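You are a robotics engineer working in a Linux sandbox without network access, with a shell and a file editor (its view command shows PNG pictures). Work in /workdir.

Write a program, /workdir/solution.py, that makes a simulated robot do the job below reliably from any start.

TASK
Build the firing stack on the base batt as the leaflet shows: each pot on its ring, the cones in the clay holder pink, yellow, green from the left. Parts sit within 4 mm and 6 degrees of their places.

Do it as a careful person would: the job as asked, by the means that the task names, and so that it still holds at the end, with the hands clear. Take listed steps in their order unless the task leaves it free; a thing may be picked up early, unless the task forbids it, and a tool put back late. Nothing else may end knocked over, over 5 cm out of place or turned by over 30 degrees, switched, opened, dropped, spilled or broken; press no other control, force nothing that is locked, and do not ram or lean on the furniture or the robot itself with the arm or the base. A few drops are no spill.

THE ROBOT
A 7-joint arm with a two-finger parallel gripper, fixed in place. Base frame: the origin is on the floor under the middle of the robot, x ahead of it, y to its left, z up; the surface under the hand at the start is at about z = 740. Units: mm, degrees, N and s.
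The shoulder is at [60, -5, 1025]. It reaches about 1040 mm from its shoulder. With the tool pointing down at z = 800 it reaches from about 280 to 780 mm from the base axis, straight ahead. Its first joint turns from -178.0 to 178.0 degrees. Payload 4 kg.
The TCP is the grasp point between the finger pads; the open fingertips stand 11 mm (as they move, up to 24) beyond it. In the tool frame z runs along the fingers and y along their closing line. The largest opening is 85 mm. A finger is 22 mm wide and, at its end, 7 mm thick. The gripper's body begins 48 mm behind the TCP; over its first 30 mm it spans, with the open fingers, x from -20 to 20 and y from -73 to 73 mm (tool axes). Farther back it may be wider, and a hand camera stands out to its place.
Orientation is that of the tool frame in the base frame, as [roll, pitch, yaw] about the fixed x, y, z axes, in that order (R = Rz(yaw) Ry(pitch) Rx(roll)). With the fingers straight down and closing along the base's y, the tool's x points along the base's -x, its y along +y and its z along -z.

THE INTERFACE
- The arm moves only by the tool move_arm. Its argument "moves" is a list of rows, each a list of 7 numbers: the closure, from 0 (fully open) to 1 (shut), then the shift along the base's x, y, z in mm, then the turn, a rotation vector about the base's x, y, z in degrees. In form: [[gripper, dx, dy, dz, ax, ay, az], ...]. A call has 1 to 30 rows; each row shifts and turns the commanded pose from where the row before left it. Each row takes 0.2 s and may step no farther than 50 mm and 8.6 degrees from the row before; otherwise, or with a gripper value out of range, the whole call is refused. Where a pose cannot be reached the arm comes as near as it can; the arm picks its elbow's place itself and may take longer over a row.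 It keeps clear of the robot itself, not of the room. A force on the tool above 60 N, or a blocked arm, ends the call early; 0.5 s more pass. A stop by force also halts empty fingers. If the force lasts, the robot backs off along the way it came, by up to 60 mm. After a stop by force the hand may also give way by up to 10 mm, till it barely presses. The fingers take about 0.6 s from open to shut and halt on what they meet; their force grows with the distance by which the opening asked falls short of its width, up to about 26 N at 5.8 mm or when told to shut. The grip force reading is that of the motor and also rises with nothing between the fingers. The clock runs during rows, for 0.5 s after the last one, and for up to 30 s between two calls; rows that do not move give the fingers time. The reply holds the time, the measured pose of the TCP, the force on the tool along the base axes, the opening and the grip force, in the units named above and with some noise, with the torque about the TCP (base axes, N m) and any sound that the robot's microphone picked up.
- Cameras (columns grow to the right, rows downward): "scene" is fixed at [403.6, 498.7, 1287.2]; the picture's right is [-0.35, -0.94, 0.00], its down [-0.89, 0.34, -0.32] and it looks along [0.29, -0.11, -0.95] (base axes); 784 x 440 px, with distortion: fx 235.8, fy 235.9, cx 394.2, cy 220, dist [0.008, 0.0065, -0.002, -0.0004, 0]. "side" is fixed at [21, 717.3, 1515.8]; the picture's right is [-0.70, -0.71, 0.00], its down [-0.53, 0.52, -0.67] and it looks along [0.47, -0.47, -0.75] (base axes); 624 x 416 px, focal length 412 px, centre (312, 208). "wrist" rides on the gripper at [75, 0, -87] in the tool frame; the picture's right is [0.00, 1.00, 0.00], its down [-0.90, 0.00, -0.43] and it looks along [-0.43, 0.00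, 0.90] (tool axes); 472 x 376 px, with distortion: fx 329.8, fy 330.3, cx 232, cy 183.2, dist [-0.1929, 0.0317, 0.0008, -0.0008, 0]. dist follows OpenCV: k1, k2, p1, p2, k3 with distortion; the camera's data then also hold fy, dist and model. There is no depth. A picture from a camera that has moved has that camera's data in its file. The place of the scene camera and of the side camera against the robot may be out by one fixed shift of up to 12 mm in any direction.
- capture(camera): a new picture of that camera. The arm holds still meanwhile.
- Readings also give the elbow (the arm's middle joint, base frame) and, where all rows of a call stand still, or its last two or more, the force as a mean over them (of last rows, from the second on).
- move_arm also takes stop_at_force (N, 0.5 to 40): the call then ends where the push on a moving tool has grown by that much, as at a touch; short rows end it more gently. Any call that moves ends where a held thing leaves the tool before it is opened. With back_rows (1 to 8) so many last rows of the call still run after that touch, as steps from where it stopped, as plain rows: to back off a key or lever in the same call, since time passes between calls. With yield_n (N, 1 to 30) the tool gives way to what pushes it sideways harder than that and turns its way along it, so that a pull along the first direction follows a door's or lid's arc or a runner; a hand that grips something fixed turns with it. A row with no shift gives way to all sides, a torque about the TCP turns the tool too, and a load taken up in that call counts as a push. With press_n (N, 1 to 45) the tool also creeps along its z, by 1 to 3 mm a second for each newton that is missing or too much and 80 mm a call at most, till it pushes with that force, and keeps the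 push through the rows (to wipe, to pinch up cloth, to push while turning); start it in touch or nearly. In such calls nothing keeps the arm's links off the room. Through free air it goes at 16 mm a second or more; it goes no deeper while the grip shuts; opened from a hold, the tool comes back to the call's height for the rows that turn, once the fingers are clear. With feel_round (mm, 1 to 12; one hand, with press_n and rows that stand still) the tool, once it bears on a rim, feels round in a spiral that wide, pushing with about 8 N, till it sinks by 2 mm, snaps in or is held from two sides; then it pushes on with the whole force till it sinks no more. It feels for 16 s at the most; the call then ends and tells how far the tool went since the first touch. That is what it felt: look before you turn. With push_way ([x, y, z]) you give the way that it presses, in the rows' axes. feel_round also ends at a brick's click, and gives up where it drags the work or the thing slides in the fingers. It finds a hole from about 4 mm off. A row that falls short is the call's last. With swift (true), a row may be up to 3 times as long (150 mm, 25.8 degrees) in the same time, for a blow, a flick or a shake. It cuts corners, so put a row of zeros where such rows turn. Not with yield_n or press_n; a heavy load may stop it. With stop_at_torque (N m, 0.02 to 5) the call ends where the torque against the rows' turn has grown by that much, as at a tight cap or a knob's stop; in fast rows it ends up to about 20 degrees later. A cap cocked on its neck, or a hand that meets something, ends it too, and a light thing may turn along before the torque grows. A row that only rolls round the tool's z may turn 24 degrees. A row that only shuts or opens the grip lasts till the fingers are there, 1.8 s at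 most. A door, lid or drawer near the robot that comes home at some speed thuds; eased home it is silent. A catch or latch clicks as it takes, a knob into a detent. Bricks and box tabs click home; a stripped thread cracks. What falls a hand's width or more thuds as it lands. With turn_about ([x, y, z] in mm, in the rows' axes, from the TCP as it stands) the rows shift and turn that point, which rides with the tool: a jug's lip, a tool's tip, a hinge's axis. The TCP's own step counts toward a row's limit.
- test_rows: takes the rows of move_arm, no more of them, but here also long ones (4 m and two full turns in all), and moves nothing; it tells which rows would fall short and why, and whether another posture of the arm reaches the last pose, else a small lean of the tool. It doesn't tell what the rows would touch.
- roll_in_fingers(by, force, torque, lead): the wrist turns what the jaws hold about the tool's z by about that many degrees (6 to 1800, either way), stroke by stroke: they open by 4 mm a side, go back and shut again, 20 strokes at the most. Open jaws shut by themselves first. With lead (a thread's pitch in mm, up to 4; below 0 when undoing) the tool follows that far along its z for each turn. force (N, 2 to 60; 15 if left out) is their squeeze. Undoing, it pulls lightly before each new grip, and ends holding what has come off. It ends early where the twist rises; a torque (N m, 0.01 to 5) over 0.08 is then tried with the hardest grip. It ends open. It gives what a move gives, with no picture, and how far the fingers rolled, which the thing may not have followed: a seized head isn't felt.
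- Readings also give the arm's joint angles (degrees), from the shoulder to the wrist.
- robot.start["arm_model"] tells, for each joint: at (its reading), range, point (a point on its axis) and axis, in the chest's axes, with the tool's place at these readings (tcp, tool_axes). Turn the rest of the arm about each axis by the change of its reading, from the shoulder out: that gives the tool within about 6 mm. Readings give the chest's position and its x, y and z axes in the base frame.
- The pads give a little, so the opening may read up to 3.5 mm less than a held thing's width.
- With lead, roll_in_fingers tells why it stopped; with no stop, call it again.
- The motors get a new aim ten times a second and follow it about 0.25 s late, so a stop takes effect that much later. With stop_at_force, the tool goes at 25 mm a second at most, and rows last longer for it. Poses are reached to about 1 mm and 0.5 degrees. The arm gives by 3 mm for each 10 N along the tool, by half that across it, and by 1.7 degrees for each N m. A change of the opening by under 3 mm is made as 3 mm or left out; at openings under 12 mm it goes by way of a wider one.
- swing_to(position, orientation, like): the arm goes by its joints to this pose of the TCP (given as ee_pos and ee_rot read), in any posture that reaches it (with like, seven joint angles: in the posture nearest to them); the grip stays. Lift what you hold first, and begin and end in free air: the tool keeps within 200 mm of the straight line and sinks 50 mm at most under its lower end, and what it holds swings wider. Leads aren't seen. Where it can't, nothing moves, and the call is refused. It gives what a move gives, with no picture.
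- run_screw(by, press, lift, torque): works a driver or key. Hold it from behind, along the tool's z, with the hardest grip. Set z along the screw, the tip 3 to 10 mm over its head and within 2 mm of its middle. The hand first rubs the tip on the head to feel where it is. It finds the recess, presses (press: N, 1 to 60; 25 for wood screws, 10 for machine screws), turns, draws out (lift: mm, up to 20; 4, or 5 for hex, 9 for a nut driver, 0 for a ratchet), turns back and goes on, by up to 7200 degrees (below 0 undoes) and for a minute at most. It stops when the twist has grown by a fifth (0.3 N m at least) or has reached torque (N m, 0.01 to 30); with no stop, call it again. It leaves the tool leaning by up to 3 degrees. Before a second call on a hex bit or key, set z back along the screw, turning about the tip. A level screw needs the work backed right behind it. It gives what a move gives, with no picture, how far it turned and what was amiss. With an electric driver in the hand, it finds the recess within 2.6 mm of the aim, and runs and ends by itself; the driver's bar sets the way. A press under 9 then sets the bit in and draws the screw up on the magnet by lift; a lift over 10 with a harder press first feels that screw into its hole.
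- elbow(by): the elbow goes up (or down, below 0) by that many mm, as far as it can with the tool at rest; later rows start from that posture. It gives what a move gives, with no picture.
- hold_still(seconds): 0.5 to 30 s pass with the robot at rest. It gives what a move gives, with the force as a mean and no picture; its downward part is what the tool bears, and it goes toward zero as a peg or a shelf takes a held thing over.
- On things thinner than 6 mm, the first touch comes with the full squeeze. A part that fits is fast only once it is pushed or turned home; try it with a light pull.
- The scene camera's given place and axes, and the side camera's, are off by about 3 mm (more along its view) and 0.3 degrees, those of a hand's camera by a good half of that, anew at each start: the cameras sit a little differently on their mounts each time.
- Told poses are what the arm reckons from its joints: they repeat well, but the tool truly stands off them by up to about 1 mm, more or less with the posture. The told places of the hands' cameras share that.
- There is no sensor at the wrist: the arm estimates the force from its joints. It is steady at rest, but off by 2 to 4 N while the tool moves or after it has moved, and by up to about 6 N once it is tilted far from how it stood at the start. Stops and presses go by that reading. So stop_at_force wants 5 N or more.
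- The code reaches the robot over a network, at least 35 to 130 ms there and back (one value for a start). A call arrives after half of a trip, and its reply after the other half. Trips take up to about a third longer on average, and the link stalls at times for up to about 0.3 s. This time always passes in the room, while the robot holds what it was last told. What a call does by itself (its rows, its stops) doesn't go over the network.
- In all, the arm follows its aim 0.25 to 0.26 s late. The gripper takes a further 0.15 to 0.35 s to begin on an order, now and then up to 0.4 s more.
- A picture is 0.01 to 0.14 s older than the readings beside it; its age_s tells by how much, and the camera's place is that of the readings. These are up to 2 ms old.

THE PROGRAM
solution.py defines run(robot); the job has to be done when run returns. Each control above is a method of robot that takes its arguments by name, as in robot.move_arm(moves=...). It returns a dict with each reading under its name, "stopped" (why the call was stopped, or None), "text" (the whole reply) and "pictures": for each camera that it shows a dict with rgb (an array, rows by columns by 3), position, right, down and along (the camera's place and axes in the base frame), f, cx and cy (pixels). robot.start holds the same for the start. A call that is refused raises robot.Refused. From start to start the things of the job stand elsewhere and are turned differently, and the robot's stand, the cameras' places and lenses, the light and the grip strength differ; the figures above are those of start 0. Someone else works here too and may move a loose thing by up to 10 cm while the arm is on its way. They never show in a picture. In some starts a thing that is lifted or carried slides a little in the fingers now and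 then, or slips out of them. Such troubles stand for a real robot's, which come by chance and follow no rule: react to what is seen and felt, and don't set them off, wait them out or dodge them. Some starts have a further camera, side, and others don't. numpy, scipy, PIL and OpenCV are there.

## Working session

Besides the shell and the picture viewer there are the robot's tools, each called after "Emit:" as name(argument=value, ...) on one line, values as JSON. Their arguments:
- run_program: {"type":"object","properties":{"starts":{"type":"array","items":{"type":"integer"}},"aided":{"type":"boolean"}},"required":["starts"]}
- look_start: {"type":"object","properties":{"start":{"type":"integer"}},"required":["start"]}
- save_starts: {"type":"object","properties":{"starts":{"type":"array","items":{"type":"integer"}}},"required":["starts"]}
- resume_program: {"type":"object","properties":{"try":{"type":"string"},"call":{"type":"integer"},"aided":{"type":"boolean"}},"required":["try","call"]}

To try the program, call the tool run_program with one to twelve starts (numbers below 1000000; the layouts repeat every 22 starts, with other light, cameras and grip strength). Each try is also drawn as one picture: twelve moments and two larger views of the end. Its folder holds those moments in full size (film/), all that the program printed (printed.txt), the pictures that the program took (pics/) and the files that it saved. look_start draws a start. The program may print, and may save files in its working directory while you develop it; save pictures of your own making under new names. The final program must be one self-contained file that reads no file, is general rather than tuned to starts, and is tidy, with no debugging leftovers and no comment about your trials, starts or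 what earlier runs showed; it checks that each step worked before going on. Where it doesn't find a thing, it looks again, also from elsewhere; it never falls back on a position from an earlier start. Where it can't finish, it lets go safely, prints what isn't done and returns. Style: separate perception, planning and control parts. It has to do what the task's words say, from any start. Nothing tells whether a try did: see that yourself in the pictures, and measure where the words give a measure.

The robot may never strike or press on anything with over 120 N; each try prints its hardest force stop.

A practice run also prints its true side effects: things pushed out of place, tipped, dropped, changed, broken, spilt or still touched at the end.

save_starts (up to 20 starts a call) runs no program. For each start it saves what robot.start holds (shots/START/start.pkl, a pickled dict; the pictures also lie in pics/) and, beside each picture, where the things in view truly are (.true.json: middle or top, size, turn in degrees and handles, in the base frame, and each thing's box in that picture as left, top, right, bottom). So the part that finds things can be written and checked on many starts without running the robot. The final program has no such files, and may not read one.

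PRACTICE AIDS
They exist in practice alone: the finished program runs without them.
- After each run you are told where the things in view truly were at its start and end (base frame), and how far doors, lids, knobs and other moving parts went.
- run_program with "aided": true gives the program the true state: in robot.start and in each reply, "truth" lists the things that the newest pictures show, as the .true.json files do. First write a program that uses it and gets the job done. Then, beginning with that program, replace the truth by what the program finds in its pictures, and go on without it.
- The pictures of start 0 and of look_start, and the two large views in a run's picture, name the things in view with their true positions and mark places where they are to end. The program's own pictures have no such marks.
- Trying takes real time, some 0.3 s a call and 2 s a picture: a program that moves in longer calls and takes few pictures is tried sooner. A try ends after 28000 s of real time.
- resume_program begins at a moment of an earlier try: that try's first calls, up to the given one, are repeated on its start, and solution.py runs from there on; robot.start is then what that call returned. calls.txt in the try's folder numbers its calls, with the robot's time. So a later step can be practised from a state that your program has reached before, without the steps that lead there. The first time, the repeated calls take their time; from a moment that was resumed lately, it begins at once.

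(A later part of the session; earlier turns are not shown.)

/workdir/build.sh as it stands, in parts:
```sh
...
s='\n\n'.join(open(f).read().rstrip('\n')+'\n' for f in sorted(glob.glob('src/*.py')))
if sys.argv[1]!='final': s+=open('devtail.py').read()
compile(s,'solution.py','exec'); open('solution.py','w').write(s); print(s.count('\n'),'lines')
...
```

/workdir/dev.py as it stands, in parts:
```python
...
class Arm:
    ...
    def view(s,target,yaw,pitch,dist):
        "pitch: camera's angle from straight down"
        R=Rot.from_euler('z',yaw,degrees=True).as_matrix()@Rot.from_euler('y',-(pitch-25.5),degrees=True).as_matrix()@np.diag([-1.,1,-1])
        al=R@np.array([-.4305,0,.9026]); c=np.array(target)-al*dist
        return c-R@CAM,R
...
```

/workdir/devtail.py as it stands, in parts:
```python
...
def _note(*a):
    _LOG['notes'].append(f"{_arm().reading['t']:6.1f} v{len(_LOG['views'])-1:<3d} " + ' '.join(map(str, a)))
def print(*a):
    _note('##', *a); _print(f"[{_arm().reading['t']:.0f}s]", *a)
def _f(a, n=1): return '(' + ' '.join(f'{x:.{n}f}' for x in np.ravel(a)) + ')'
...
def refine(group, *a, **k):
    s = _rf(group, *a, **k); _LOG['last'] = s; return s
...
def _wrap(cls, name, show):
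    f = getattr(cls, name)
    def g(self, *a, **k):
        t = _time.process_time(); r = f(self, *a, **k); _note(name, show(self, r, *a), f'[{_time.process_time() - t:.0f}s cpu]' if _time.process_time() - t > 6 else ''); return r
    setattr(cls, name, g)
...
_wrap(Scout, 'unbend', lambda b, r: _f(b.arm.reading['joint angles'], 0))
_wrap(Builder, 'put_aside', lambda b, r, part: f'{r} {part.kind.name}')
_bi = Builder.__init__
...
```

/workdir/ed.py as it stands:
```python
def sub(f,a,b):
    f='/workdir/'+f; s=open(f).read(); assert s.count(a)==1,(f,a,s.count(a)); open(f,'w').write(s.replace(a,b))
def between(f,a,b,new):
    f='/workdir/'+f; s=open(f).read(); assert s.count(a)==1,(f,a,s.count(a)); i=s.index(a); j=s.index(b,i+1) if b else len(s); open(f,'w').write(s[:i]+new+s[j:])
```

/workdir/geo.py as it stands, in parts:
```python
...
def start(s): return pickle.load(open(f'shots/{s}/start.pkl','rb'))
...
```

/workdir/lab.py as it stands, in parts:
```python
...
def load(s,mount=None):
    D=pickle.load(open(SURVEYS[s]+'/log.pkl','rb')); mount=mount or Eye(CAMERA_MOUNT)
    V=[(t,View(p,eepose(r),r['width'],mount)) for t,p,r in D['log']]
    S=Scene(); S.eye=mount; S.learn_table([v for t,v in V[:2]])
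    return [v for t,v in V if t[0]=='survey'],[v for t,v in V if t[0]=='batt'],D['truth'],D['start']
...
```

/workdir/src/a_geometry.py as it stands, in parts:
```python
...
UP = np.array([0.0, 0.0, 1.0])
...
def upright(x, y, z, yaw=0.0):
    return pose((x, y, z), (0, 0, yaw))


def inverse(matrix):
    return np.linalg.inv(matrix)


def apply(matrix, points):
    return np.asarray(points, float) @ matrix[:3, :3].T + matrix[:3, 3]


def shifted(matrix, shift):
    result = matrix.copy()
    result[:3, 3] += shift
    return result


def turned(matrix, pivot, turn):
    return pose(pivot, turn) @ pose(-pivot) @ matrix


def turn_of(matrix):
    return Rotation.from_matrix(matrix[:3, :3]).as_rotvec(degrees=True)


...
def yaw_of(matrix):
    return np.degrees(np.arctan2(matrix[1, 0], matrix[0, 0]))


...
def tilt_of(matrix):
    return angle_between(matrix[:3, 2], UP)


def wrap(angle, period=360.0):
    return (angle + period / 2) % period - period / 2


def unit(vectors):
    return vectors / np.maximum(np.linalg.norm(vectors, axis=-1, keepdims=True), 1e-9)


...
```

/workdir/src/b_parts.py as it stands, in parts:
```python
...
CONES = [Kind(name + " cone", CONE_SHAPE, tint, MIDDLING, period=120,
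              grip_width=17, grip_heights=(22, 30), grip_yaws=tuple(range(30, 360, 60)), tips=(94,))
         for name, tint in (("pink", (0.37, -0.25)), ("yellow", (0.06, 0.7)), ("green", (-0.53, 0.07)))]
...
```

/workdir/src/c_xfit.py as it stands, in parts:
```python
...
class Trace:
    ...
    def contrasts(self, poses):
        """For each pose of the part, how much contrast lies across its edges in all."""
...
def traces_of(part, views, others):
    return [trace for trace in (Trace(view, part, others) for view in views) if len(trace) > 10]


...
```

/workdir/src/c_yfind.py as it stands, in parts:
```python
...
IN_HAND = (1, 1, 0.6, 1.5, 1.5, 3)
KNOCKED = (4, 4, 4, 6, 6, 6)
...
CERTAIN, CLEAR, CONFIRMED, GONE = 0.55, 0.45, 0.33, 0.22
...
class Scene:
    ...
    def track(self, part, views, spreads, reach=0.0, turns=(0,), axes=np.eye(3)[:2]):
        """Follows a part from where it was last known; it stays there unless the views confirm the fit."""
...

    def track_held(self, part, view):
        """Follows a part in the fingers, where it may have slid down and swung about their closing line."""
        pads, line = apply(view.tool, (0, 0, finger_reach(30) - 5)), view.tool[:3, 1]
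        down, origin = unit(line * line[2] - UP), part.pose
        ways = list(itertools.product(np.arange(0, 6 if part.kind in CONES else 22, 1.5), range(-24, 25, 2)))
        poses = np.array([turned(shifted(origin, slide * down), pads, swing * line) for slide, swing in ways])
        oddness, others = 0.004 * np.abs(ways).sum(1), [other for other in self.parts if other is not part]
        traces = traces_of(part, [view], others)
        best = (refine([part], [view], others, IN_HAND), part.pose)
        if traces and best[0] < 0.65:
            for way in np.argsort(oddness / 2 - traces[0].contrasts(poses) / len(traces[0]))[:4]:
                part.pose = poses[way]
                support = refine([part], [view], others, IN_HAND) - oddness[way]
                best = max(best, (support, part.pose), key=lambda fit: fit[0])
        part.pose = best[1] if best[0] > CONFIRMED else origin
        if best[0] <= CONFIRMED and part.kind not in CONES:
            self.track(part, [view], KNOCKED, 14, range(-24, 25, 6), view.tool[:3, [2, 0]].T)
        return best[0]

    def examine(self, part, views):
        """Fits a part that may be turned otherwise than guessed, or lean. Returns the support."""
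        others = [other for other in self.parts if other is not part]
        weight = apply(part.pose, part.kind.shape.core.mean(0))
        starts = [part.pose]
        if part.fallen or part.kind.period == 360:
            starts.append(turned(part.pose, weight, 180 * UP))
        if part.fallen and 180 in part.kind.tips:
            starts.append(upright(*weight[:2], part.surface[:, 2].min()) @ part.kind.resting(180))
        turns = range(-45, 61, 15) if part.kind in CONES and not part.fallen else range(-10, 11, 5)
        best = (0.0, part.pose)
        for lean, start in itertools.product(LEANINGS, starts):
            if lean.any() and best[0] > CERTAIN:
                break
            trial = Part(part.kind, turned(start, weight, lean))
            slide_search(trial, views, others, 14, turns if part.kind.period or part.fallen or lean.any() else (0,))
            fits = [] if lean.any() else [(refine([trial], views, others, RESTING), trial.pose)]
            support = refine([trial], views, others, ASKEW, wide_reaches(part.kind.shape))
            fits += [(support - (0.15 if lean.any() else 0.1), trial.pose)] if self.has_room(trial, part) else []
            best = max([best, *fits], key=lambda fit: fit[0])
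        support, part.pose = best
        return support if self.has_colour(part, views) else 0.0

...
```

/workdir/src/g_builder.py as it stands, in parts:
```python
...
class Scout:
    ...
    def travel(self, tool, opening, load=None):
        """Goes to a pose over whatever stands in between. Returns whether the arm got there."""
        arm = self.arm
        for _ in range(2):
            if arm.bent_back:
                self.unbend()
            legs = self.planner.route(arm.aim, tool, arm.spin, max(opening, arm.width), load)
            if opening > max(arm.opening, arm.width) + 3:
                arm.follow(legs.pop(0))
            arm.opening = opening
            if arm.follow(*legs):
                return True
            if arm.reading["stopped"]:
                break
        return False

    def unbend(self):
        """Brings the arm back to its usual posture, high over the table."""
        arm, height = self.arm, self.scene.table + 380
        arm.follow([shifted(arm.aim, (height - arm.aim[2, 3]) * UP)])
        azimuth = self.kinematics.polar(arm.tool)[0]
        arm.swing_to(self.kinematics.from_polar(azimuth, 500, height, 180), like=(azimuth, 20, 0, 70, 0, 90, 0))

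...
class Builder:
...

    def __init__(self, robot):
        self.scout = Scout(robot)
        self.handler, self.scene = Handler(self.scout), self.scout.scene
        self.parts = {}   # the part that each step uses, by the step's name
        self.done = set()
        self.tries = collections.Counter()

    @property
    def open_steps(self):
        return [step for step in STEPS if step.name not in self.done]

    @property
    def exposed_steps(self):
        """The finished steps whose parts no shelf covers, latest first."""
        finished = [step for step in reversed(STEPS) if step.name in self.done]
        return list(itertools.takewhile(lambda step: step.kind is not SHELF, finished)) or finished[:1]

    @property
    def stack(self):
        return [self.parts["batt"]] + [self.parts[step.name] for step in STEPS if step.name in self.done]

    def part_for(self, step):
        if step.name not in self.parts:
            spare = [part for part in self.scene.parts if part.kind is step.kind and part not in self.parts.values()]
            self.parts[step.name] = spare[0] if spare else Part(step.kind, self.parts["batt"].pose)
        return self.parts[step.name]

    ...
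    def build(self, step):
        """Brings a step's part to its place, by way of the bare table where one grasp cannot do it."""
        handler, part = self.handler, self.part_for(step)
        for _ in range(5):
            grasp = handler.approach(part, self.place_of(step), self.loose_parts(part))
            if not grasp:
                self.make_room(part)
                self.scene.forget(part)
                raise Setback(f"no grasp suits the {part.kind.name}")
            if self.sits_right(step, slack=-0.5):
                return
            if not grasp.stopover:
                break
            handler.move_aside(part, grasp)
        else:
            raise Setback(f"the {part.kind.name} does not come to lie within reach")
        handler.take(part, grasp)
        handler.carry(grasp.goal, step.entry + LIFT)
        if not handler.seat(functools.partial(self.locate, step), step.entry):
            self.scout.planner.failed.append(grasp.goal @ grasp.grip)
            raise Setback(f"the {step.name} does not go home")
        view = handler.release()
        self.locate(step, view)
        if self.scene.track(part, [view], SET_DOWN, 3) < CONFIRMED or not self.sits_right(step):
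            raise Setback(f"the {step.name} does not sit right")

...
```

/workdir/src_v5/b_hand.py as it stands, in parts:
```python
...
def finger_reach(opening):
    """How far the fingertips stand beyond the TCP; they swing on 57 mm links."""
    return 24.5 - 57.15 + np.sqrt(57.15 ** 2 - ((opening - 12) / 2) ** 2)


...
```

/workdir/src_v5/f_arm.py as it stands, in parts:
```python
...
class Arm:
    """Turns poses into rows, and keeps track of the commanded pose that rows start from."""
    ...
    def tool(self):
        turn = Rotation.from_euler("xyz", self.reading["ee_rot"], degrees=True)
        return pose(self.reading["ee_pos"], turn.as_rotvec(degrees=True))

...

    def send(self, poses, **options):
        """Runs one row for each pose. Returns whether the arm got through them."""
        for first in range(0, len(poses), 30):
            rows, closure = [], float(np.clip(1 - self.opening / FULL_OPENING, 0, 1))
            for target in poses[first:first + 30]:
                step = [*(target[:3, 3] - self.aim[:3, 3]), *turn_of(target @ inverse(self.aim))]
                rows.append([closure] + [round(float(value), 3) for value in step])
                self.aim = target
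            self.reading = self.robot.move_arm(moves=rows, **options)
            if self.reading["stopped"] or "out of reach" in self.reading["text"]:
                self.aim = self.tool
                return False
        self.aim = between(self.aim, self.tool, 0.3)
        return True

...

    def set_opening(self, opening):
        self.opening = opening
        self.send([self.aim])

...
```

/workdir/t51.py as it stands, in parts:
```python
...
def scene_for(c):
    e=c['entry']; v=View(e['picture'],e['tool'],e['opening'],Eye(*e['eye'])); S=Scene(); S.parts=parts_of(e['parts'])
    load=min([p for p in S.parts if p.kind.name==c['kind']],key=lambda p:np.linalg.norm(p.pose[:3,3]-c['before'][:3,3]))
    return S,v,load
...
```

```bash
cd /workdir && cat > t55.py <<'E'
import pickle,glob,numpy as np,sys
np.set_printoptions(precision=0,suppress=True,linewidth=200)
rows=[]
for f in sorted(glob.glob('runs/03[0-9]_start*/log.pkl')):
    try: L=pickle.load(open(f,'rb'))
    except Exception as e: continue
    e=np.array([m['reading']['elbow'] for m in L['moves']]); q=np.array([m['reading']['joint angles'] for m in L['moves']])
    if not len(e): continue
    i=e[:,2].argmin(); r=L['moves'][i]['reading']
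    rows.append((e[i,2],f.split('/')[1],e[i],np.array(r['ee_pos']),q[i],r['t'],np.abs(q[:,0]).max(),np.abs(q[:,6]).max()))
for r in sorted(rows,key=lambda r:r[0])[:14]: print(*r)
print(np.percentile([r[0] for r in rows],[0,10,25,50,75,100]))
print('q1',np.percentile([r[6] for r in rows],[50,75,90,95,100]),'q7',np.percentile([r[7] for r in rows],[50,75,90,95,100]))
s=L['start']; print(s['arm_model'])
E
python3 t55.py; python3 - <<'E'
import pickle,glob,numpy as np
n=0
for f in sorted(glob.glob('/workdir/shots/*/start.pkl'),key=lambda f:int(f.split('/')[3])):
    s=pickle.load(open(f,'rb')); q=s['joint angles']; n+=1
    if q[1]<5 or abs(q[2])>55 or q[5]<40: print(f.split('/')[3],q,s['ee_pos'])
print(n)
E
```

```text
906.0 033_start3306 [  76. -404.  906.] [ 534. -491.  790.] [-86. 107. -99.  36.  29.  79.  96.] 253.4 107.2 124.1
970.1 032_start2203 [-161. -354.  970.] [ 210. -609.  806.] [-121.   98.  -51.   48.  -30.   80.  125.] 731.8 122.9 138.5
990.9 034_start3301 [457. 137. 991.] [ 600. -281.  806.] [  20.   94.   49.   55.   31.   79. -126.] 340.4 145.8 128.1
1004.0 034_start3311 [ 393.  256. 1004.] [ 720. -172.  791.] [  39.   92.   65.   69.   11.   44. -110.] 319.1 63.0 110.2
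1042.2 033_start3303 [ 205. -395. 1042.] [541. -19. 797.] [ 108.  -88.  101.   98.   41.   52. -110.] 188.0 175.8 176.1
1042.9 036_start1112 [ 460.  131. 1043.] [ 438. -278.  791.] [-163.  -87.  -82.  100.  -72.   80.  -36.] 611.5 175.6 175.9
1054.0 036_start1114 [-111. -384. 1054.] [ 283. -501.  792.] [-112.   87.  -81.   67.   41.   76.   86.] 196.9 170.5 136.0
1062.1 034_start3308 [ 293.  349. 1062.] [698. 194. 795.] [  57.   84.   54.   48.    7.   70. -105.] 520.0 95.3 135.4
1075.1 033_start3307 [ 406. -234. 1075.] [617.  78. 787.] [-33.  84. -50.  53.  -2.  81. 115.] 368.0 122.7 121.4
1088.9 031_start770013 [-137. -366. 1089.] [ 125. -522.  811.] [-117.   82.  -44.   45.   -3.   97.  123.] 282.4 117.7 123.5
1101.8 036_start1102 [ 378.  264. 1102.] [725.  76. 790.] [  40.   79.   17.   61.   62.   72. -134.] 419.0 94.8 134.1
1104.1 033_start3300 [ 408.  223. 1104.] [ 486. -202.  789.] [ 34.  78.  73.  90. -30.  63. -87.] 766.4 81.4 163.1
1113.8 033_start3308 [ 404. -225. 1114.] [ 793. -264.  766.] [-32.  78. -32.  27.  16.  66.  40.] 235.4 133.2 136.1
1123.8 032_start4402 [ 469.   -3. 1124.] [ 853. -129.  782.] [  0.  76.  20.  25.  -4.  64. -46.] 533.0 94.9 116.0
[ 906. 1046. 1124. 1142. 1164. 1233.]
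q1 [110. 140. 159. 173. 176.] q7 [118. 134. 140. 162. 176.]
{'at': [15.71, 28.79, 40.22, 81.96, -18.69, 76.0, -154.5], 'range': [[-175.0, 175.0], [-126.0, 126.0], [-175.0, 175.0], [2.0, 145.0], [-175.0, 175.0], [-117.0, 117.0], [-175.0, 175.0]], 'point': [[60.0, 0.0, -128.4], [61.5, -5.2, 0.0], [160.7, 16.1, 184.4], [260.4, 49.2, 366.8], [445.1, -32.2, 314.5], [537.9, -76.3, 288.9], [538.1, -76.2, 121.4]], 'axis': [[0.0, 0.0, 1.0], [-0.2708, 0.9626, 0.0], [-0.4635, -0.1304, -0.8764], [0.338, 0.8883, -0.3109], [-0.8758, 0.4178, 0.2415], [0.4306, 0.9026, 0.0], [-0.0005, 0.0002, 1.0]], 'slides': [False, False, False, False, False, False, False], 'tcp': [538.1, -76.2, -20.6], 'tool_axes': [[-1.0, 0.0001, -0.0005], [0.0001, 1.0, -0.0002], [0.0005, -0.0002, -1.0]]}
3303 [128.5, -40.2, 86.8, 92.6, 40.2, 90.1, 137.3] [463.2, 14.7, 1045.6]
3304 [-33.8, 23.5, -65.0, 85.3, 21.2, 84.8, 148.7] [454.1, 70.1, 1077.2]
3307 [-34.7, 22.6, -60.6, 91.7, 20.0, 77.3, 151.5] [452.4, 56.5, 1040.1]
4404 [124.0, -43.1, 80.9, 90.5, 42.7, 95.7, 138.9] [459.8, -19.7, 1063.1]
4406 [-45.1, 45.3, -96.7, 89.6, 45.1, 95.1, 130.7] [459.3, 22.9, 1048.0]
4408 [-34.9, 33.3, -66.4, 83.1, 30.3, 83.3, 148.5] [503.0, 31.8, 1036.6]
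4415 [-34.5, 24.2, -71.4, 95.3, 23.4, 77.4, 139.5] [422.6, 102.7, 1036.5]
55000 [-41.4, 46.5, -84.6, 91.9, 46.6, 84.7, 133.8] [492.3, 22.1, 985.3]
55007 [-31.8, 24.3, -65.9, 86.6, 22.3, 83.5, 145.3] [451.4, 87.1, 1067.7]
55017 [123.5, -43.4, 80.0, 89.6, 43.0, 97.0, 139.3] [460.2, -24.7, 1068.8]
66000 [118.1, -37.1, 76.7, 93.7, 36.2, 94.9, 139.0] [419.1, -5.8, 1085.6]
770002 [-20.7, 37.4, -55.1, 82.3, 30.8, 76.2, 143.9] [536.1, 89.1, 981.2]
770007 [-25.3, 30.8, -62.9, 78.9, 27.2, 86.3, 144.2] [497.7, 90.4, 1062.1]
770013 [-32.4, 25.5, -64.1, 91.7, 23.4, 77.6, 145.4] [453.1, 78.1, 1032.6]
770016 [126.5, -51.9, 74.2, 94.0, 50.2, 99.9, 130.3] [459.3, -19.6, 1038.4]
770019 [-31.7, 25.9, -71.1, 83.3, 24.4, 88.0, 141.6] [449.0, 98.0, 1088.4]
130
```

```bash
cd /workdir && python3 - <<'E'
import pickle,numpy as np
np.set_printoptions(precision=0,suppress=True,linewidth=200)
for d in ['033_start3306','034_start3301']:
    L=pickle.load(open(f'runs/{d}/log.pkl','rb'))
    print(d); last=None
    for m in L['moves']:
        r=m['reading']; q=np.array(r['joint angles'])
        if (last is None or np.abs(q-last).max()>25) and r['t']<360: print(r['t'],m['n'],q,np.array(r['ee_pos']),np.array(r['elbow'])); last=q
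E
```

```text
033_start3306
1.9 6 [-66.  33.  -2.  53.   1.  94. -91.] [ 292. -488. 1090.] [ 148. -210. 1379.]
6.5 8 [-28.  34. -16.  54.   9.  94. -95.] [ 566. -189. 1090.] [ 262. -112. 1377.]
11.0 8 [ 11.  35. -27.  53.  15.  95. -99.] [ 555.  215. 1090.] [ 295.   41. 1372.]
16.7 25 [ -1.  44. -64.  53.  40. 102.  67.] [ 555.  215. 1090.] [ 347.  -12. 1332.]
21.2 8 [-43.  42. -59.  52.  36. 101.  69.] [ 565. -189. 1090.] [ 258. -197. 1340.]
25.8 8 [-86.  40. -54.  53.  32.  99.  71.] [ 292. -487. 1090.] [  70. -269. 1348.]
33.8 25 [-92.  33. -12.  53.   6.  94. -94.] [  93. -539. 1090.] [  46. -229. 1377.]
41.2 17 [ -41.   38.  -28.   87.   19.   60. -111.] [ 523. -204.  895.] [ 251. -171. 1359.]
44.9 15 [-54.  45. -52.  87.  37.  66. -30.] [ 515. -206.  895.] [ 228. -240. 1327.]
48.6 15 [-60.  56. -72.  86.  54.  78.  54.] [ 518. -215.  895.] [ 222. -305. 1266.]
74.9 12 [-57.  56. -62. 100.  56.  62.  13.] [ 490. -171.  811.] [ 240. -295. 1266.]
84.5 8 [-55.  67. -58.  51.  52.  82.  31.] [ 582. -383.  851.] [ 275. -319. 1196.]
94.2 11 [-55.  58. -70.  96.  58.  70.  42.] [ 511. -149.  844.] [ 253. -294. 1256.]
105.9 9 [-43.  72. -60.  35.  49.  79.  34.] [ 711. -327.  851.] [ 346. -280. 1156.]
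124.4 7 [-31.  54. -58.  65.  54.  99.  31.] [ 566. -154.  947.] [ 343. -181. 1279.]
129.5 22 [-61.  48. -42.  66.  11.  82. -74.] [ 506. -282.  947.] [ 204. -276. 1308.]
134.8 12 [-44.  46. -49.  57.  36.  79. -20.] [ 634. -259. 1008.] [ 271. -215. 1318.]
137.9 12 [-48.  48. -63.  64.  47.  81.  40.] [ 626. -224. 1005.] [ 263. -236. 1308.]
151.1 18 [-42.  57. -34.  56.  32.  64. -78.] [ 661. -328.  866.] [ 317. -241. 1255.]
157.0 11 [-55.  61. -49.  60.  45.  63. -10.] [ 624. -392.  851.] [ 264. -305. 1231.]
176.8 12 [-62.  49. -43.  66.  12.  82. -74.] [ 508. -281.  948.] [ 203. -278. 1306.]
181.9 22 [-32.  54. -60.  66.  55. 100.  30.] [ 566. -153.  947.] [ 344. -185. 1275.]
184.3 7 [-40.  58. -64.  38.  55.  91.  49.] [ 681. -286. 1005.] [ 326. -237. 1249.]
187.3 12 [-53.  47. -58.  66.  48.  68. -27.] [ 645. -300. 1002.] [ 238. -248. 1315.]
190.4 12 [-42.  54. -44.  39.  36.  86. -81.] [ 655. -338. 1005.] [ 305. -232. 1276.]
203.1 18 [-51.  65. -62.  56.  58.  73.  33.] [ 651. -344.  866.] [ 291. -302. 1205.]
207.4 13 [-50.  59. -46.  72.  57.  49. -54.] [ 663. -339.  828.] [ 287. -278. 1245.]
221.1 28 [-39.  79. -75.  49.  56. 100. 119.] [ 602. -150.  810.] [ 374. -266. 1114.]
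236.7 15 [-22.  70. -55.  48.  59.  98.  22.] [ 637. -128.  832.] [ 420. -158. 1174.]
248.6 22 [-87. 105. -98.  39.  28.  77.  93.] [ 534. -490.  818.] [  68. -409.  924.]
260.6 14 [-68.  61. -53.  64.  49.  63. -11.] [ 531. -477.  851.] [ 187. -343. 1232.]
272.7 22 [-69.  62. -78.  99.  55.  67.  48.] [ 486. -171.  846.] [ 180. -350. 1225.]
284.7 9 [-63.  71. -66.  46.  51.  80.  53.] [ 581. -443.  851.] [ 233. -358. 1165.]
296.2 4 [-75.  54. -85.  93.  45.  78.  56.] [ 463. -190.  946.] [ 136. -330. 1275.]
302.9 8 [-32.  54. -60.  65.  55. 100.  30.] [ 567. -154.  948.] [ 343. -185. 1275.]
308.0 22 [-62.  49. -44.  66.  13.  82. -75.] [ 507. -283.  947.] [ 203. -279. 1305.]
313.2 12 [-58.  37. -60.  80.  32.  81. -27.] [ 493. -203. 1007.] [ 182. -216. 1365.]
316.3 12 [-62.  43. -78.  84.  42.  86.  30.] [ 486. -167. 1007.] [ 184. -255. 1336.]
327.9 18 [-53.  38. -40.  94.  28.  58. -85.] [ 477. -221.  885.] [ 209. -208. 1359.]
334.3 22 [-46.  53. -57.  94.  62.  78.  20.] [ 484. -213.  844.] [ 287. -245. 1281.]
347.2 22 [-34.  68. -43.  50.  28.  90. -49.] [ 603. -151.  809.] [ 380. -223. 1183.]
034_start3301
1.7 5 [-70.  33.  21.  54. -11.  94. -83.] [ 155. -532. 1090.] [ 134. -219. 1376.]
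6.2 8 [-32.  32.   9.  54.  -5.  93. -87.] [ 498. -316. 1090.] [ 248. -124. 1380.]
11.8 25 [-48.  35. -28.  53.  16.  95.  80.] [ 498. -316. 1090.] [ 214. -183. 1371.]
16.4 8 [-88.  34. -17.  54.   9.  94.  84.] [ 155. -531. 1090.] [  63. -231. 1376.]
20.9 8 [-126.   33.   -4.   54.    2.   94.   89.] [-241. -448. 1090.] [ -79. -181. 1379.]
28.8 25 [-128.   35.   39.   55.  -22.   96.  -76.] [-387. -303. 1090.] [ -97. -187. 1368.]
33.4 8 [-89.  33.  28.  55. -15.  95. -81.] [ -51. -528. 1090.] [  58. -234. 1375.]
39.5 11 [-61.  38.  16.  81. -11.  62. -87.] [ 237. -505.  896.] [ 181. -233. 1354.]
43.1 15 [-76.  38.  -8.  82.   6.  61.  -4.] [ 228. -501.  896.] [ 117. -250. 1359.]
46.8 15 [-90.  42. -31.  80.  23.  64.  78.] [ 226. -508.  896.] [  56. -279. 1340.]
62.0 7 [-87.  61. -22.  49.  20.  73.  68.] [ 178. -650.  831.] [  72. -367. 1230.]
72.3 11 [-82.  42. -21.  95.  19.  46.  43.] [ 238. -458.  812.] [  91. -280. 1338.]
82.7 8 [-83.  56. -17.  56.   8.  60.  34.] [ 272. -656.  851.] [ 100. -347. 1260.]
92.4 10 [-80.  34. -16. 103.   7.  34.  22.] [ 265. -459.  848.] [  94. -234. 1373.]
114.7 13 [-87.  40. -29.  94.  24.  52.  69.] [ 237. -455.  845.] [  69. -271. 1347.]
128.3 18 [-63.  57.   6.  51.   2.  62. -33.] [ 326. -654.  851.] [ 216. -318. 1252.]
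141.3 25 [-100.   42.  -34.   95.   14.   50.   85.] [ 206. -451.  846.] [   4. -271. 1342.]
154.2 13 [-45.  46.  -4.  78.   3.  57. -19.] [ 473. -383.  838.] [ 269. -216. 1319.]
176.9 11 [-98.  38.   9.  92.  -7.  50.   4.] [ -53. -490.  849.] [  20. -255. 1357.]
195.0 12 [-100.   31.  -10.   72.    5.   77.   63.] [  20. -518. 1008.] [  17. -211. 1386.]
198.1 12 [-93.  33.   8.  68.  -5.  79.   3.] [ -11. -534. 1007.] [  41. -229. 1377.]
201.2 12 [-87.  31.  24.  73. -12.  78. -57.] [ -37. -511. 1007.] [  65. -220. 1383.]
215.4 18 [-110.   34.  -10.   88.    6.   59.   56.] [ -59. -485.  908.] [ -24. -215. 1376.]
218.4 11 [-61.  47. -14.  58.  26.  88.  50.] [ 303. -502.  948.] [ 203. -270. 1314.]
223.5 22 [-85.  46.   8.  59. -22.  87. -53.] [ 168. -547.  948.] [  83. -301. 1318.]
226.7 9 [-100.   38.    4.   91.   -4.   51.    1.] [ -53. -491.  849.] [   8. -253. 1357.]
249.6 17 [-46.  53. -12.  63.   9.  53.   5.] [ 584. -434.  842.] [ 289. -247. 1277.]
260.0 14 [-74.  40. -10.  86.   5.  43.  10.] [ 288. -539.  866.] [ 126. -260. 1349.]
285.3 6 [-64.  35.  -7.  70.   4.  76.   2.] [ 334. -466.  979.] [ 163. -218. 1369.]
288.9 11 [-68.  37. -22.  64.  13.  81.  58.] [ 364. -460. 1007.] [ 150. -234. 1363.]
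291.9 12 [-63.  38.  -6.  59.   4.  83.  -2.] [ 350. -493. 1007.] [ 175. -234. 1355.]
295.0 12 [-58.  35.   9.  65.  -5.  80. -63.] [ 314. -489. 1007.] [ 183. -208. 1370.]
308.9 18 [-68.  47. -23.  68.  18.  69.  49.] [ 382. -489.  896.] [ 169. -284. 1315.]
316.2 22 [-86.  45.   5.  59. -20.  88. -54.] [ 167. -547.  955.] [  75. -298. 1321.]
321.7 9 [-53.  49.  11.  71. -10.  60. -79.] [ 372. -500.  832.] [ 250. -258. 1298.]
332.8 18 [  17.   90.   51.   63.   34.   70. -127.] [ 583. -344.  835.] [ 464.  117. 1016.]
346.3 18 [-37.  52.  -7.  56.   6.  72.   1.] [ 581. -356.  878.] [ 320. -205. 1284.]
356.2 9 [-62.  40.  -2.  82.   2.  58.   6.] [ 321. -465.  865.] [ 183. -244. 1345.]
```

```bash
cd /workdir && cat t50.py t51.py t53.py ed.py ev4.sh; grep -n "pink cone\|yellow cone\|green cone\|##" runs/036_start1102/notes.txt | grep -v "inspect" | head -60
```

```text
from ev import *
TN={'pink cone':'firing cone','yellow cone':'firing cone','green cone':'firing cone','tall prop':'tall kiln prop','short prop':'short kiln prop','jar':'salt jar','lid':'salt jar lid','vase':'bud vase','cone holder':'cone holder','shelf':'slotted shelf','dish':'drip dish'}
K=kinds(); cases=[]
def true_mid(v,kind,near):
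    c=[t for t in v['truth'] or [] if t['name']==TN.get(kind)]
    if not c: return None
    t=min(c,key=lambda t:np.linalg.norm(np.array(t['centre'])-near)); m=np.array(t['centre'],float)
    if 'cone'==kind[-4:]: m=m-2.75*heading(t['yaw']+90)
    return (m,t['tilt']) if np.linalg.norm(m-near)<25 else None
if __name__=='__main__':
  for d in sorted(sum([glob.glob(f'runs/{a}_*') for a in sys.argv[1:]],[])):
    try: L=runlog(d[5:])
    except Exception: continue
    T=L['tracks']
    for j,t in enumerate(T):
        if t['by']=='sight' and tuple(t['spreads'])==IN_HAND and tilt_of(t['before'])<30:
            mid=lambda P:apply(P,K[t['kind']].shape.middle)
            tm=true_mid(L['views'][t['view']],t['kind'],mid(t['before']))
            if tm is None: continue
            n=T[j+1] if j+1<len(T) and T[j+1]['by']=='sight' and T[j+1]['view']==t['view'] and tuple(T[j+1]['spreads'])!=IN_HAND else None
            fin=n['after'] if n and n['support']>=t['support']+.08 else t['after']
            e0,e1=mid(t['before'])-tm[0],mid(fin)-tm[0]
            first=not(j and any(x['by']=='sight' and x['view']==t['view']-1 for x in T[max(j-6,0):j]))
            cases.append(dict(run=d[5:],view=t['view'],kind=t['kind'],before=t['before'],truth=tm,e0=e0,e1=e1,s=t['support'],s2=n and n['support'],first=first,entry=L['views'][t['view']] if (first or n) else None,table=None))
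            if first and np.linalg.norm(e0)>3 or np.linalg.norm(e1)>3 and first:
                print(d[5:],t['view'],t['kind'],'prior err',e0.round(1),'true tilt',tm[1],'fit err',e1.round(1),'tilt',round(tilt_of(fin)),f"s {t['support']:.2f}",n and round(n['support'],2),'w',L['views'][t['view']-1]['opening'],L['views'][t['view']]['opening'])
  print(len(cases)); pickle.dump([c for c in cases if c['entry']],open('sights.pkl','wb'))
from ev import *
from multiprocessing import Pool
K=kinds(); C=pickle.load(open('sights.pkl','rb'))
def scene_for(c):
    e=c['entry']; v=View(e['picture'],e['tool'],e['opening'],Eye(*e['eye'])); S=Scene(); S.parts=parts_of(e['parts'])
    load=min([p for p in S.parts if p.kind.name==c['kind']],key=lambda p:np.linalg.norm(p.pose[:3,3]-c['before'][:3,3]))
    return S,v,load
def old(S,view,load):
    support, held = S.track(load, [view], IN_HAND), load.pose
    if support < 0.5:
        slid = S.track(load, [view], KNOCKED, 14, range(-24, 25, 6), view.tool[:3, [2, 0]].T)
        if slid < support + 0.08: load.pose = held
def hyp(S,view,load,thr=0.65,pen=0.004,penturn=0.004,spreads=IN_HAND,margin=0.0,maxcone=6):
    others=[o for o in S.parts if o is not load]; start=load.pose
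    best=(refine([load],[view],others,IN_HAND),load.pose)
    if best[0]<thr:
        pivot=apply(view.tool,(0,0,finger_reach(30)-5)); axis=view.tool[:3,1]; sc=[]
        down=unit(-UP+axis*axis[2])
        for d in np.arange(0,maxcone if load.kind in CONES else 22,1.5):
            for a in range(-24,25,2):
                sc.append((d,a,turned(shifted(start,d*down),pivot,a*axis)))
        tr=traces_of(Part(load.kind,start),[view],others)
        if tr:
            s=tr[0].contrasts(np.array([x[2] for x in sc]))/len(tr[0])-np.array([pen*x[0]+penturn*abs(x[1]) for x in sc])*.5
            for i in np.argsort(-s)[:4]:
                t=Part(load.kind,sc[i][2]); r=refine([t],[view],others,spreads)-margin-pen*sc[i][0]-penturn*abs(sc[i][1])
                if r>best[0]: best=(r,t.pose)
    load.pose=best[1] if best[0]>CONFIRMED else start
def scaled(S,view,load):
    support, held = S.track(load, [view], IN_HAND), load.pose
    if support < 0.6:
        ax=view.tool[:3, [2, 0]].T
        slid = S.track(load, [view], IN_HAND, 3 if load.kind in CONES else 14, range(-24, 25, 3), ax)
        if slid < support + 0.08: load.pose = held
STR=dict(old=old,hyp=lambda S,v,l:S.track_held(l,v))
def job(i):
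    c=C[i]; S,v,load=scene_for(c); r=np.random.default_rng(i); out={}
    base=c['before']; real=np.linalg.norm(c['e0'])>2.5 or c['s']<.5
    if not real:
        cone=load.kind in CONES
        d=r.uniform(0,4 if cone else 8 if load.kind.name in('shelf','lid','dish','cone holder') else 18); a=r.normal(0,4 if cone else 2)
        base=turned(shifted(base,d*UP),apply(v.tool,(0,0,15)),a*v.tool[:3,1])
    for n,f in STR.items():
        load.pose=base; t=time.time(); f(S,v,load); e=load.middle-c['truth'][0]; out[n]=(np.hypot(*e[:2]),abs(e[2]),abs(tilt_of(load.pose)-c['truth'][1]),time.time()-t)
    return c['kind'][-4:] if c['kind'][-4:] in('cone','prop') else c['kind'],real,out,(c['run'],c['view'])
if __name__=='__main__':
    idx=[i for i,c in enumerate(C) if c['first'] and (c['kind'][-4:]=='cone' or i%3==0 or np.linalg.norm(c['e0'])>2.5 or c['s']<.5)]
    R=Pool(2).map(job,idx)
    for k in sorted({r[0] for r in R}):
        for real in (True,False):
            X=[r for r in R if r[0]==k and r[1]==real]
            if X: print(k,real,len(X),' | '.join(f"{n} xy {np.mean([r[2][n][0] for r in X]):.1f} z {np.mean([r[2][n][1] for r in X]):.1f} bad {sum(r[2][n][0]>3 or r[2][n][1]>3.5 for r in X)} t {np.mean([r[2][n][3] for r in X]):.1f}" for n in STR))
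    for r in R:
        if r[2]['hyp'][0]>3 or r[2]['hyp'][1]>3.5: print(r[0],r[1],r[3],np.round(r[2]['hyp'],1),np.round(r[2]['old'],1))
from t51 import *
def span(kind,P,tool,w):
    p=apply(inverse(tool)@P,kind.shape.surface); m=(np.abs(p[:,0])<11)&(p[:,2]<finger_reach(w))
    return np.ptp(p[m,1]) if m.any() else 0
D=[]
for c in C:
    if c['kind'][-4:]!='cone' or not c['first']: continue
    e=c['entry']; t=min([t for t in e['truth'] if t['name']=='firing cone'],key=lambda t:np.linalg.norm(np.array(t['centre'])-c['truth'][0]))
    tw=wrap(t['yaw']-yaw_of(c['before']),120); d=span(K[c['kind']],c['before'],e['tool'],e['opening'])-e['opening']
    if abs(tw)>4 or c['s']<.5 or abs(d-.5)>.7: print(c['run'],c['view'],c['kind'],f"twist {tw:.0f} tilt {t['tilt']} e0",c['e0'].round(1),f"s {c['s']:.2f} w {e['opening']} pred-w {d:.1f}")
    D.append((tw,d,c['s']))
D=np.array(D); print(len(D),np.median(D,0),np.percentile(D,[5,25,75,95],axis=0))
def sub(f,a,b):
    f='/workdir/'+f; s=open(f).read(); assert s.count(a)==1,(f,a,s.count(a)); open(f,'w').write(s.replace(a,b))
def between(f,a,b,new):
    f='/workdir/'+f; s=open(f).read(); assert s.count(a)==1,(f,a,s.count(a)); i=s.index(a); j=s.index(b,i+1) if b else len(s); open(f,'w').write(s[:i]+new+s[j:])
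#!/bin/bash
for d in /workdir/runs/$1_*; do echo == $d; grep "##\|DROP\|search\|find_again\|stopover\|set_aside (\|STOPOVER\|stack LOST\|seat False" $d/notes.txt | cut -c1-${2:-150}; done
17:  80.6 v21    track approach pink cone ok s0.69 d (-2.2 0.2 -0.0) (-0.0 0.0 0.9)
18:  84.5 v22    track take pink cone ok s0.54 d (-0.2 0.2 0.0) (-0.0 -0.0 0.0)
19:  86.0 v23    track take pink cone ok s0.43 d (0.7 0.9 0.0) (0.4 -0.2 2.2)
20:  87.7 v23  take pink cone w 16.0 cost 2.0 lean 22 polar (-32 813 817 207) q (-41 74 -25 26 14 62 28) 
21:  90.7 v24    held pink cone s0.34 d (0.6 0.8 -4.7) (4.7 -2.3 0.2) w 14.8
24:  92.5 v25    held pink cone s0.35 d (0.4 0.7 -1.6) (3.9 -2.0 0.1) w 14.4
27:  93.9 v26    held pink cone s0.38 d (-0.1 1.3 -4.6) (2.4 -0.5 -0.1) w 14.4
30:  95.3 v27    held pink cone s0.39 d (0.6 0.9 -0.1) (1.7 -1.0 -0.3) w 14.4
34:  98.9 v28    held pink cone s0.25 d (0.0 0.0 0.0) (0.0 -0.0 0.0) w 14.4
40: 102.0 v29    track build pink cone LOST s0.30 d (0.0 0.0 0.0) (0.0 -0.0 0.0)
41: 102.0 v29  ## Setback: the pink cone does not sit right.
45: 113.2 v32    track approach pink cone LOST s0.22 d (0.0 0.0 0.0) (0.0 -0.0 0.0)
46: 120.4 v34  examine pink cone s0.00 (546.4 -247.5 789.7) tilt 1 [8s cpu]
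47: 120.4 v34  verify pink cone s0.00  [8s cpu]
48: 136.2 v37  search pink cone [('(592 -238 762)', 94), ('(587 -235 755)', 0), ('(566 -226 755)', 0)] [7s cpu]
49: 149.4 v39  examine pink cone s0.70 (567.7 -221.2 760.5) tilt 94 
50: 149.4 v39  verify pink cone s0.70 (591.3 -237.9 762.6) tilt 94 yaw -125 
51: 149.4 v39  find_again True pink cone (591.3 -237.9 762.6) tilt 94 [16s cpu]
52: 149.4 v39  stopover pink cone None 
53: 149.4 v39  stopover pink cone (np.float64(12.4), '(505 -360 761)') 
54: 159.4 v40    track approach pink cone ok s0.88 d (0.3 0.4 0.1) (-0.0 0.0 0.2)
55: 163.3 v41    track take pink cone ok s0.72 d (0.0 0.8 -0.1) (-0.0 0.0 0.0)
56: 165.3 v42    track take pink cone ok s0.68 d (-0.1 -0.2 0.0) (-0.2 0.1 0.1)
57: 167.1 v42  take pink cone w 58.0 cost 12.4 lean 90 polar (-24 552 811 78) q (-8 49 10 80 15 56 -121) STOPOVER 
58: 170.9 v43    held pink cone s0.85 d (0.3 0.2 0.0) (0.2 -0.3 -0.2) w 58.0
60: 178.2 v44    track set_aside pink cone ok s0.79 d (0.2 -0.5 0.4) (0.2 0.4 0.0)
62: 178.2 v44  stopover pink cone (np.float64(4.5), '(730 66 740)') 
63: 186.4 v45    track approach pink cone ok s0.94 d (-0.3 -0.7 -0.1) (-0.0 0.0 -0.0)
64: 190.4 v46    track take pink cone ok s0.89 d (-0.1 0.3 -0.1) (-0.0 -0.0 0.0)
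65: 192.1 v47    track take pink cone ok s0.87 d (0.5 -0.3 0.0) (0.1 -0.1 -1.8)
66: 193.8 v47  take pink cone w 12.8 cost 4.5 lean 60 polar (-45 563 798 263) q (-92 74 -68 78 36 58 72) STOPOVER 
68: 197.8 v47  ## Setback: the pink cone slipped out of the fingers.
69: 197.8 v47  verify pink cone s0.00  
70: 206.7 v50  search pink cone [('(496 -369 761)', 94), ('(492 -368 746)', 94), ('(476 -391 761)', 94)] [11s cpu]
71: 224.2 v52  examine pink cone s0.56 (470.3 -390.0 757.0) tilt 114 [7s cpu]
72: 224.2 v52  verify pink cone s0.56 (491.2 -373.7 768.7) tilt 114 yaw -52 [7s cpu]
73: 224.2 v52  find_again True pink cone (491.2 -373.7 768.7) tilt 114 [19s cpu]
77: 238.6 v54  stopover pink cone None 
78: 238.6 v54  stopover pink cone None 
79: 242.9 v55    track approach pink cone ok s0.76 d (-0.3 -0.2 0.0) (0.0 0.0 -0.3)
80: 254.2 v55  drag pink cone (479.3 -406.6 768.7) F (-1.9 1.3 -3.6) 
81: 254.2 v55  verify pink cone s0.00  
82: 263.3 v58  search pink cone [('(483 -384 746)', 94), ('(487 -381 746)', 94), ('(515 -403 762)', 94)] [12s cpu]
83: 281.8 v60  examine pink cone s0.80 (460.0 -401.4 744.2) tilt 94 
84: 281.8 v60  verify pink cone s0.80 (483.2 -384.1 746.2) tilt 94 yaw -53 
85: 281.8 v60  find_again True pink cone (483.2 -384.1 746.2) tilt 94 [13s cpu]
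86: 281.8 v60  stopover pink cone None 
87: 281.8 v60  stopover pink cone None 
88: 286.6 v61    track approach pink cone ok s0.77 d (-0.9 0.1 0.0) (0.0 0.0 0.1)
90: 297.5 v61  drag pink cone (478.4 -418.8 746.2) F (0.3 0.8 -2.1) 
91: 297.5 v61  verify pink cone s0.00  
92: 307.3 v64  search pink cone [('(484 -402 746)', 94), ('(494 -393 746)', 94), ('(499 -392 762)', 94)] [13s cpu]
93: 326.8 v66  examine pink cone s0.79 (461.4 -419.9 744.3) tilt 94 
94: 326.8 v66  verify pink cone s0.79 (484.4 -402.3 746.3) tilt 94 yaw -53 
95: 326.8 v66  find_again True pink cone (484.4 -402.3 746.3) tilt 94 [14s cpu]
96: 326.8 v66  stopover pink cone None 
97: 326.8 v66  stopover pink cone None 
98: 331.5 v67    track approach pink cone ok s0.78 d (-0.5 0.2 0.0) (-0.0 -0.0 0.0)
100: 342.3 v67  drag pink cone (467.0 -432.7 746.3) F (0.0 1.4 -3.1) 
101: 342.3 v67  verify pink cone s0.00  
```

```bash
cd /workdir && cp -r src src_v6 && OMP_NUM_THREADS=1 python3 t50.py 030 031 032 033 034 035 036 | grep -i "cone \|^[0-9]*$" | cut -c1-200
cat > t56.py <<'E'
from t51 import *
def make(twists,pen_t=0.002,accept=CONFIRMED,wpen=0.0,n=4,maxs=6,thr=.65):
    def f(S,view,part,width):
        pads, line = apply(view.tool, (0, 0, finger_reach(30) - 5)), view.tool[:3, 1]
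        down, origin = unit(line * line[2] - UP), part.pose
        ways = list(itertools.product(np.arange(0, maxs, 1.5), range(-24, 25, 2)))
        oddness, others = 0.004 * np.abs(ways).sum(1), [other for other in S.parts if other is not part]
        best = (refine([part], [view], others, IN_HAND), part.pose); first=best
        for twist in twists:
            part.pose = start = origin @ upright(0,0,0,twist)
            poses = np.array([turned(shifted(start, slide * down), pads, swing * line) for slide, swing in ways])
            traces = traces_of(part, [view], others)
            if traces and best[0] < thr:
                for way in np.argsort(oddness / 2 - traces[0].contrasts(poses) / len(traces[0]))[:n]:
                    part.pose = poses[way]
                    support = refine([part], [view], others, IN_HAND) - oddness[way] - pen_t*abs(twist)
                    best = max(best, (support, part.pose), key=lambda fit: fit[0])
        part.pose = best[1] if best[0] > accept else first[1] if first[0]>CONFIRMED else origin
        return best[0]
    return f
ST=dict(now=make((0,)),tw=make((0,14,-14)),tw2=make((0,10,-10,20,-20),n=3),twc=make((0,14,-14),accept=CLEAR))
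def job(i):
    c=C[i]; S,v,load=scene_for(c); out={}; e=c['entry']
    t=min([t for t in e['truth'] if t['name']=='firing cone'],key=lambda t:np.linalg.norm(np.array(t['centre'])-c['truth'][0]))
    for n,f in ST.items():
        load.pose=c['before']; s=f(S,v,load,e['opening']); er=load.middle-c['truth'][0]
        out[n]=(np.hypot(*er[:2]),abs(er[2]),abs(tilt_of(load.pose)-c['truth'][1]),abs(wrap(t['yaw']-yaw_of(load.pose),120)),s)
    return out,(c['run'],c['view'],round(wrap(t['yaw']-yaw_of(c['before']),120)),c['truth'][1])
if __name__=='__main__':
    idx=[i for i,c in enumerate(C) if c['first'] and c['kind'][-4:]=='cone']
    R=Pool(2).map(job,idx); print(len(R))
    for n in ST:
        A=np.array([r[0][n] for r in R]); print(n,A.mean(0),'bad',((A[:,0]>2.5)|(A[:,1]>3)|(A[:,2]>4)|(A[:,3]>7)).sum())
    for o,tag in R:
        if any(a[0]>2.5 or a[1]>3 or a[2]>4 or a[3]>7 for a in o.values()) or abs(tag[2])>4: print(tag,*[np.round(a,2) for a in o.values()])
E
OMP_NUM_THREADS=1 python3 t56.py
```

```text
031_start4409 16 cone holder prior err [-1.8 -0.2  2.9] true tilt 1 fit err [-1.4 -0.1  1.5] tilt 1 s 0.82 None w 31.9 31.9
031_start770013 25 pink cone prior err [-1.6  0.9  0.2] true tilt 3 fit err [-2.1  1.5 -2.3] tilt 1 s 0.45 0.59 w 16.0 16.0
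033_start3307 35 yellow cone prior err [0.8 0.5 3.1] true tilt 1 fit err [0.6 0.  3. ] tilt 1 s 0.66 None w 14.1 13.3
035_start1102 38 green cone prior err [-0.8 -1.3  2.4] true tilt 1 fit err [ -0.9  -1.8 -12.6] tilt 6 s 0.29 0.53 w 16.0 14.8
035_start1104 128 yellow cone prior err [-1.1  0.1  0.6] true tilt 3 fit err [-3.3  1.  -6.6] tilt 6 s 0.42 0.71 w 13.6 13.2
035_start1109 38 green cone prior err [-0.9 -1.   3.2] true tilt 1 fit err [2.9 2.3 3.5] tilt 7 s 0.23 0.44 w 15.6 14.9
036_start1102 24 pink cone prior err [ 0.2 -2.7  1.5] true tilt 1 fit err [ 0.8 -1.8 -3.2] tilt 5 s 0.34 None w 16.0 14.8
2408
183
now [1.06 0.54 0.48 0.53 0.78] bad 3
tw [1.05 0.53 0.45 0.41 0.79] bad 2
tw2 [1.05 0.52 0.44 0.41 0.79] bad 2
twc [1.05 0.53 0.45 0.41 0.79] bad 2
('032_start2203', 153, -7, 1) [0.32 2.23 0.05 2.54 0.8 ] [0.32 2.23 0.05 2.54 0.8 ] [0.32 2.23 0.05 2.54 0.8 ] [0.32 2.23 0.05 2.54 0.8 ]
('033_start3307', 35, 0, 1) [0.61 3.01 0.48 0.12 0.66] [0.61 3.01 0.48 0.12 0.66] [0.61 3.01 0.48 0.12 0.66] [0.61 3.01 0.48 0.12 0.66]
('033_start3308', 78, 0, 1) [2.67 0.02 0.24 0.51 0.86] [2.67 0.02 0.24 0.51 0.86] [2.67 0.02 0.24 0.51 0.86] [2.67 0.02 0.24 0.51 0.86]
('035_start1102', 38, -6, 1) [0.09 2.25 2.86 6.17 0.49] [0.51 0.71 0.54 1.73 0.84] [0.58 0.55 0.31 0.86 0.86] [0.51 0.71 0.54 1.73 0.84]
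('035_start1109', 31, -5, 1) [1.03 2.35 0.32 2.34 0.83] [1.03 2.35 0.32 2.34 0.83] [1.03 2.35 0.32 2.34 0.83] [1.03 2.35 0.32 2.34 0.83]
('035_start1109', 38, 8, 1) [1.3  0.2  0.01 5.41 0.36] [0.54 1.59 0.36 0.52 0.79] [0.55 1.59 0.39 0.1  0.82] [0.54 1.59 0.36 0.52 0.79]
('036_start1102', 24, 14, 1) [ 1.99  3.25  4.14 14.05  0.34] [1.68 1.62 0.94 0.83 0.45] [1.46 1.71 0.67 2.44 0.6 ] [1.68 1.62 0.94 0.83 0.45]
```

```bash
cd /workdir && python3 - <<'E'
from ed import *
between('src/c_yfind.py','    def track_held(self, part, view):','    def examine(self','''    def track_held(self, part, view):
        """Follows a part in the fingers, where it may have slid down, swung about their closing line or twisted."""
        pads, line = apply(view.tool, (0, 0, finger_reach(30) - 5)), view.tool[:3, 1]
        down, origin, cone = unit(line * line[2] - UP), part.pose, part.kind in CONES
        ways = list(itertools.product(np.arange(0, 6 if cone else 22, 1.5), range(-24, 25, 2)))
        oddness, others = 0.004 * np.abs(ways).sum(1), [other for other in self.parts if other is not part]
        best = (refine([part], [view], others, IN_HAND), part.pose)
        for twist in (0, 10, -10, 20, -20) if cone else (0,):
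            part.pose = origin @ upright(0, 0, 0, twist)
            traces = traces_of(part, [view], others)
            if not traces or best[0] > 0.65:
                break
            poses = np.array([turned(shifted(part.pose, slide * down), pads, swing * line) for slide, swing in ways])
            for way in np.argsort(oddness / 2 - traces[0].contrasts(poses) / len(traces[0]))[:4]:
                part.pose = poses[way]
                support = refine([part], [view], others, IN_HAND) - oddness[way] - 0.002 * abs(twist)
                best = max(best, (support, part.pose), key=lambda fit: fit[0])
        part.pose = best[1] if best[0] > CONFIRMED else origin
        if best[0] <= CONFIRMED and not cone:
            self.track(part, [view], KNOCKED, 14, range(-24, 25, 6), view.tool[:3, [2, 0]].T)
        return best[0]

''')
between('src/f_arm.py','''    @property
    def bent_back(self):''','    def send(self','''    @property
    def bent_back(self):
        """Whether the shoulder or the wrist is bent the other way than the plans assume."""
        return min(self.reading["joint angles"][joint] for joint in (1, 5)) < -5

    @property
    def elbow_out(self):
        return abs(self.reading["joint angles"][2]) > 55

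''')
sub('src/f_arm.py','''    def set_opening(self, opening):''','''    def raise_elbow(self):
        with contextlib.suppress(self.robot.Refused):
            self.reading = self.robot.elbow(by=300)

    def set_opening(self, opening):''')
sub('src/g_builder.py','''                self.unbend()
            legs =''','''                self.unbend()
            elif arm.elbow_out:
                arm.raise_elbow()
            legs =''')
sub('src/g_builder.py','''        handler, part = self.handler, self.part_for(step)
        for _ in range(5):''','''        handler, part = self.handler, self.part_for(step)
        for _ in range(7):''')
sub('devtail.py',"_wrap(Builder, 'put_aside'","""_re = Arm.raise_elbow
def _relb(self):
    r0, T0 = self.reading, self.tool; _re(self); r = self.reading
    _note('ELBOW', f"{r['t'] - r0['t']:.1f}s", _f(r0['joint angles'], 0), _f(r['joint angles'], 0), 'z', r0['elbow'][2], r['elbow'][2], 'tool', _f(self.tool[:3, 3] - T0[:3, 3]), _f(turn_of(self.tool @ inverse(T0))), 'w', r0['width'], r['width'], r['stopped'], [l for l in r['text'].split('\\n') if ':' not in l][:2])
Arm.raise_elbow = _relb
_wrap(Builder, 'put_aside'""")
E
./build.sh
```

```text
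2046 lines
```

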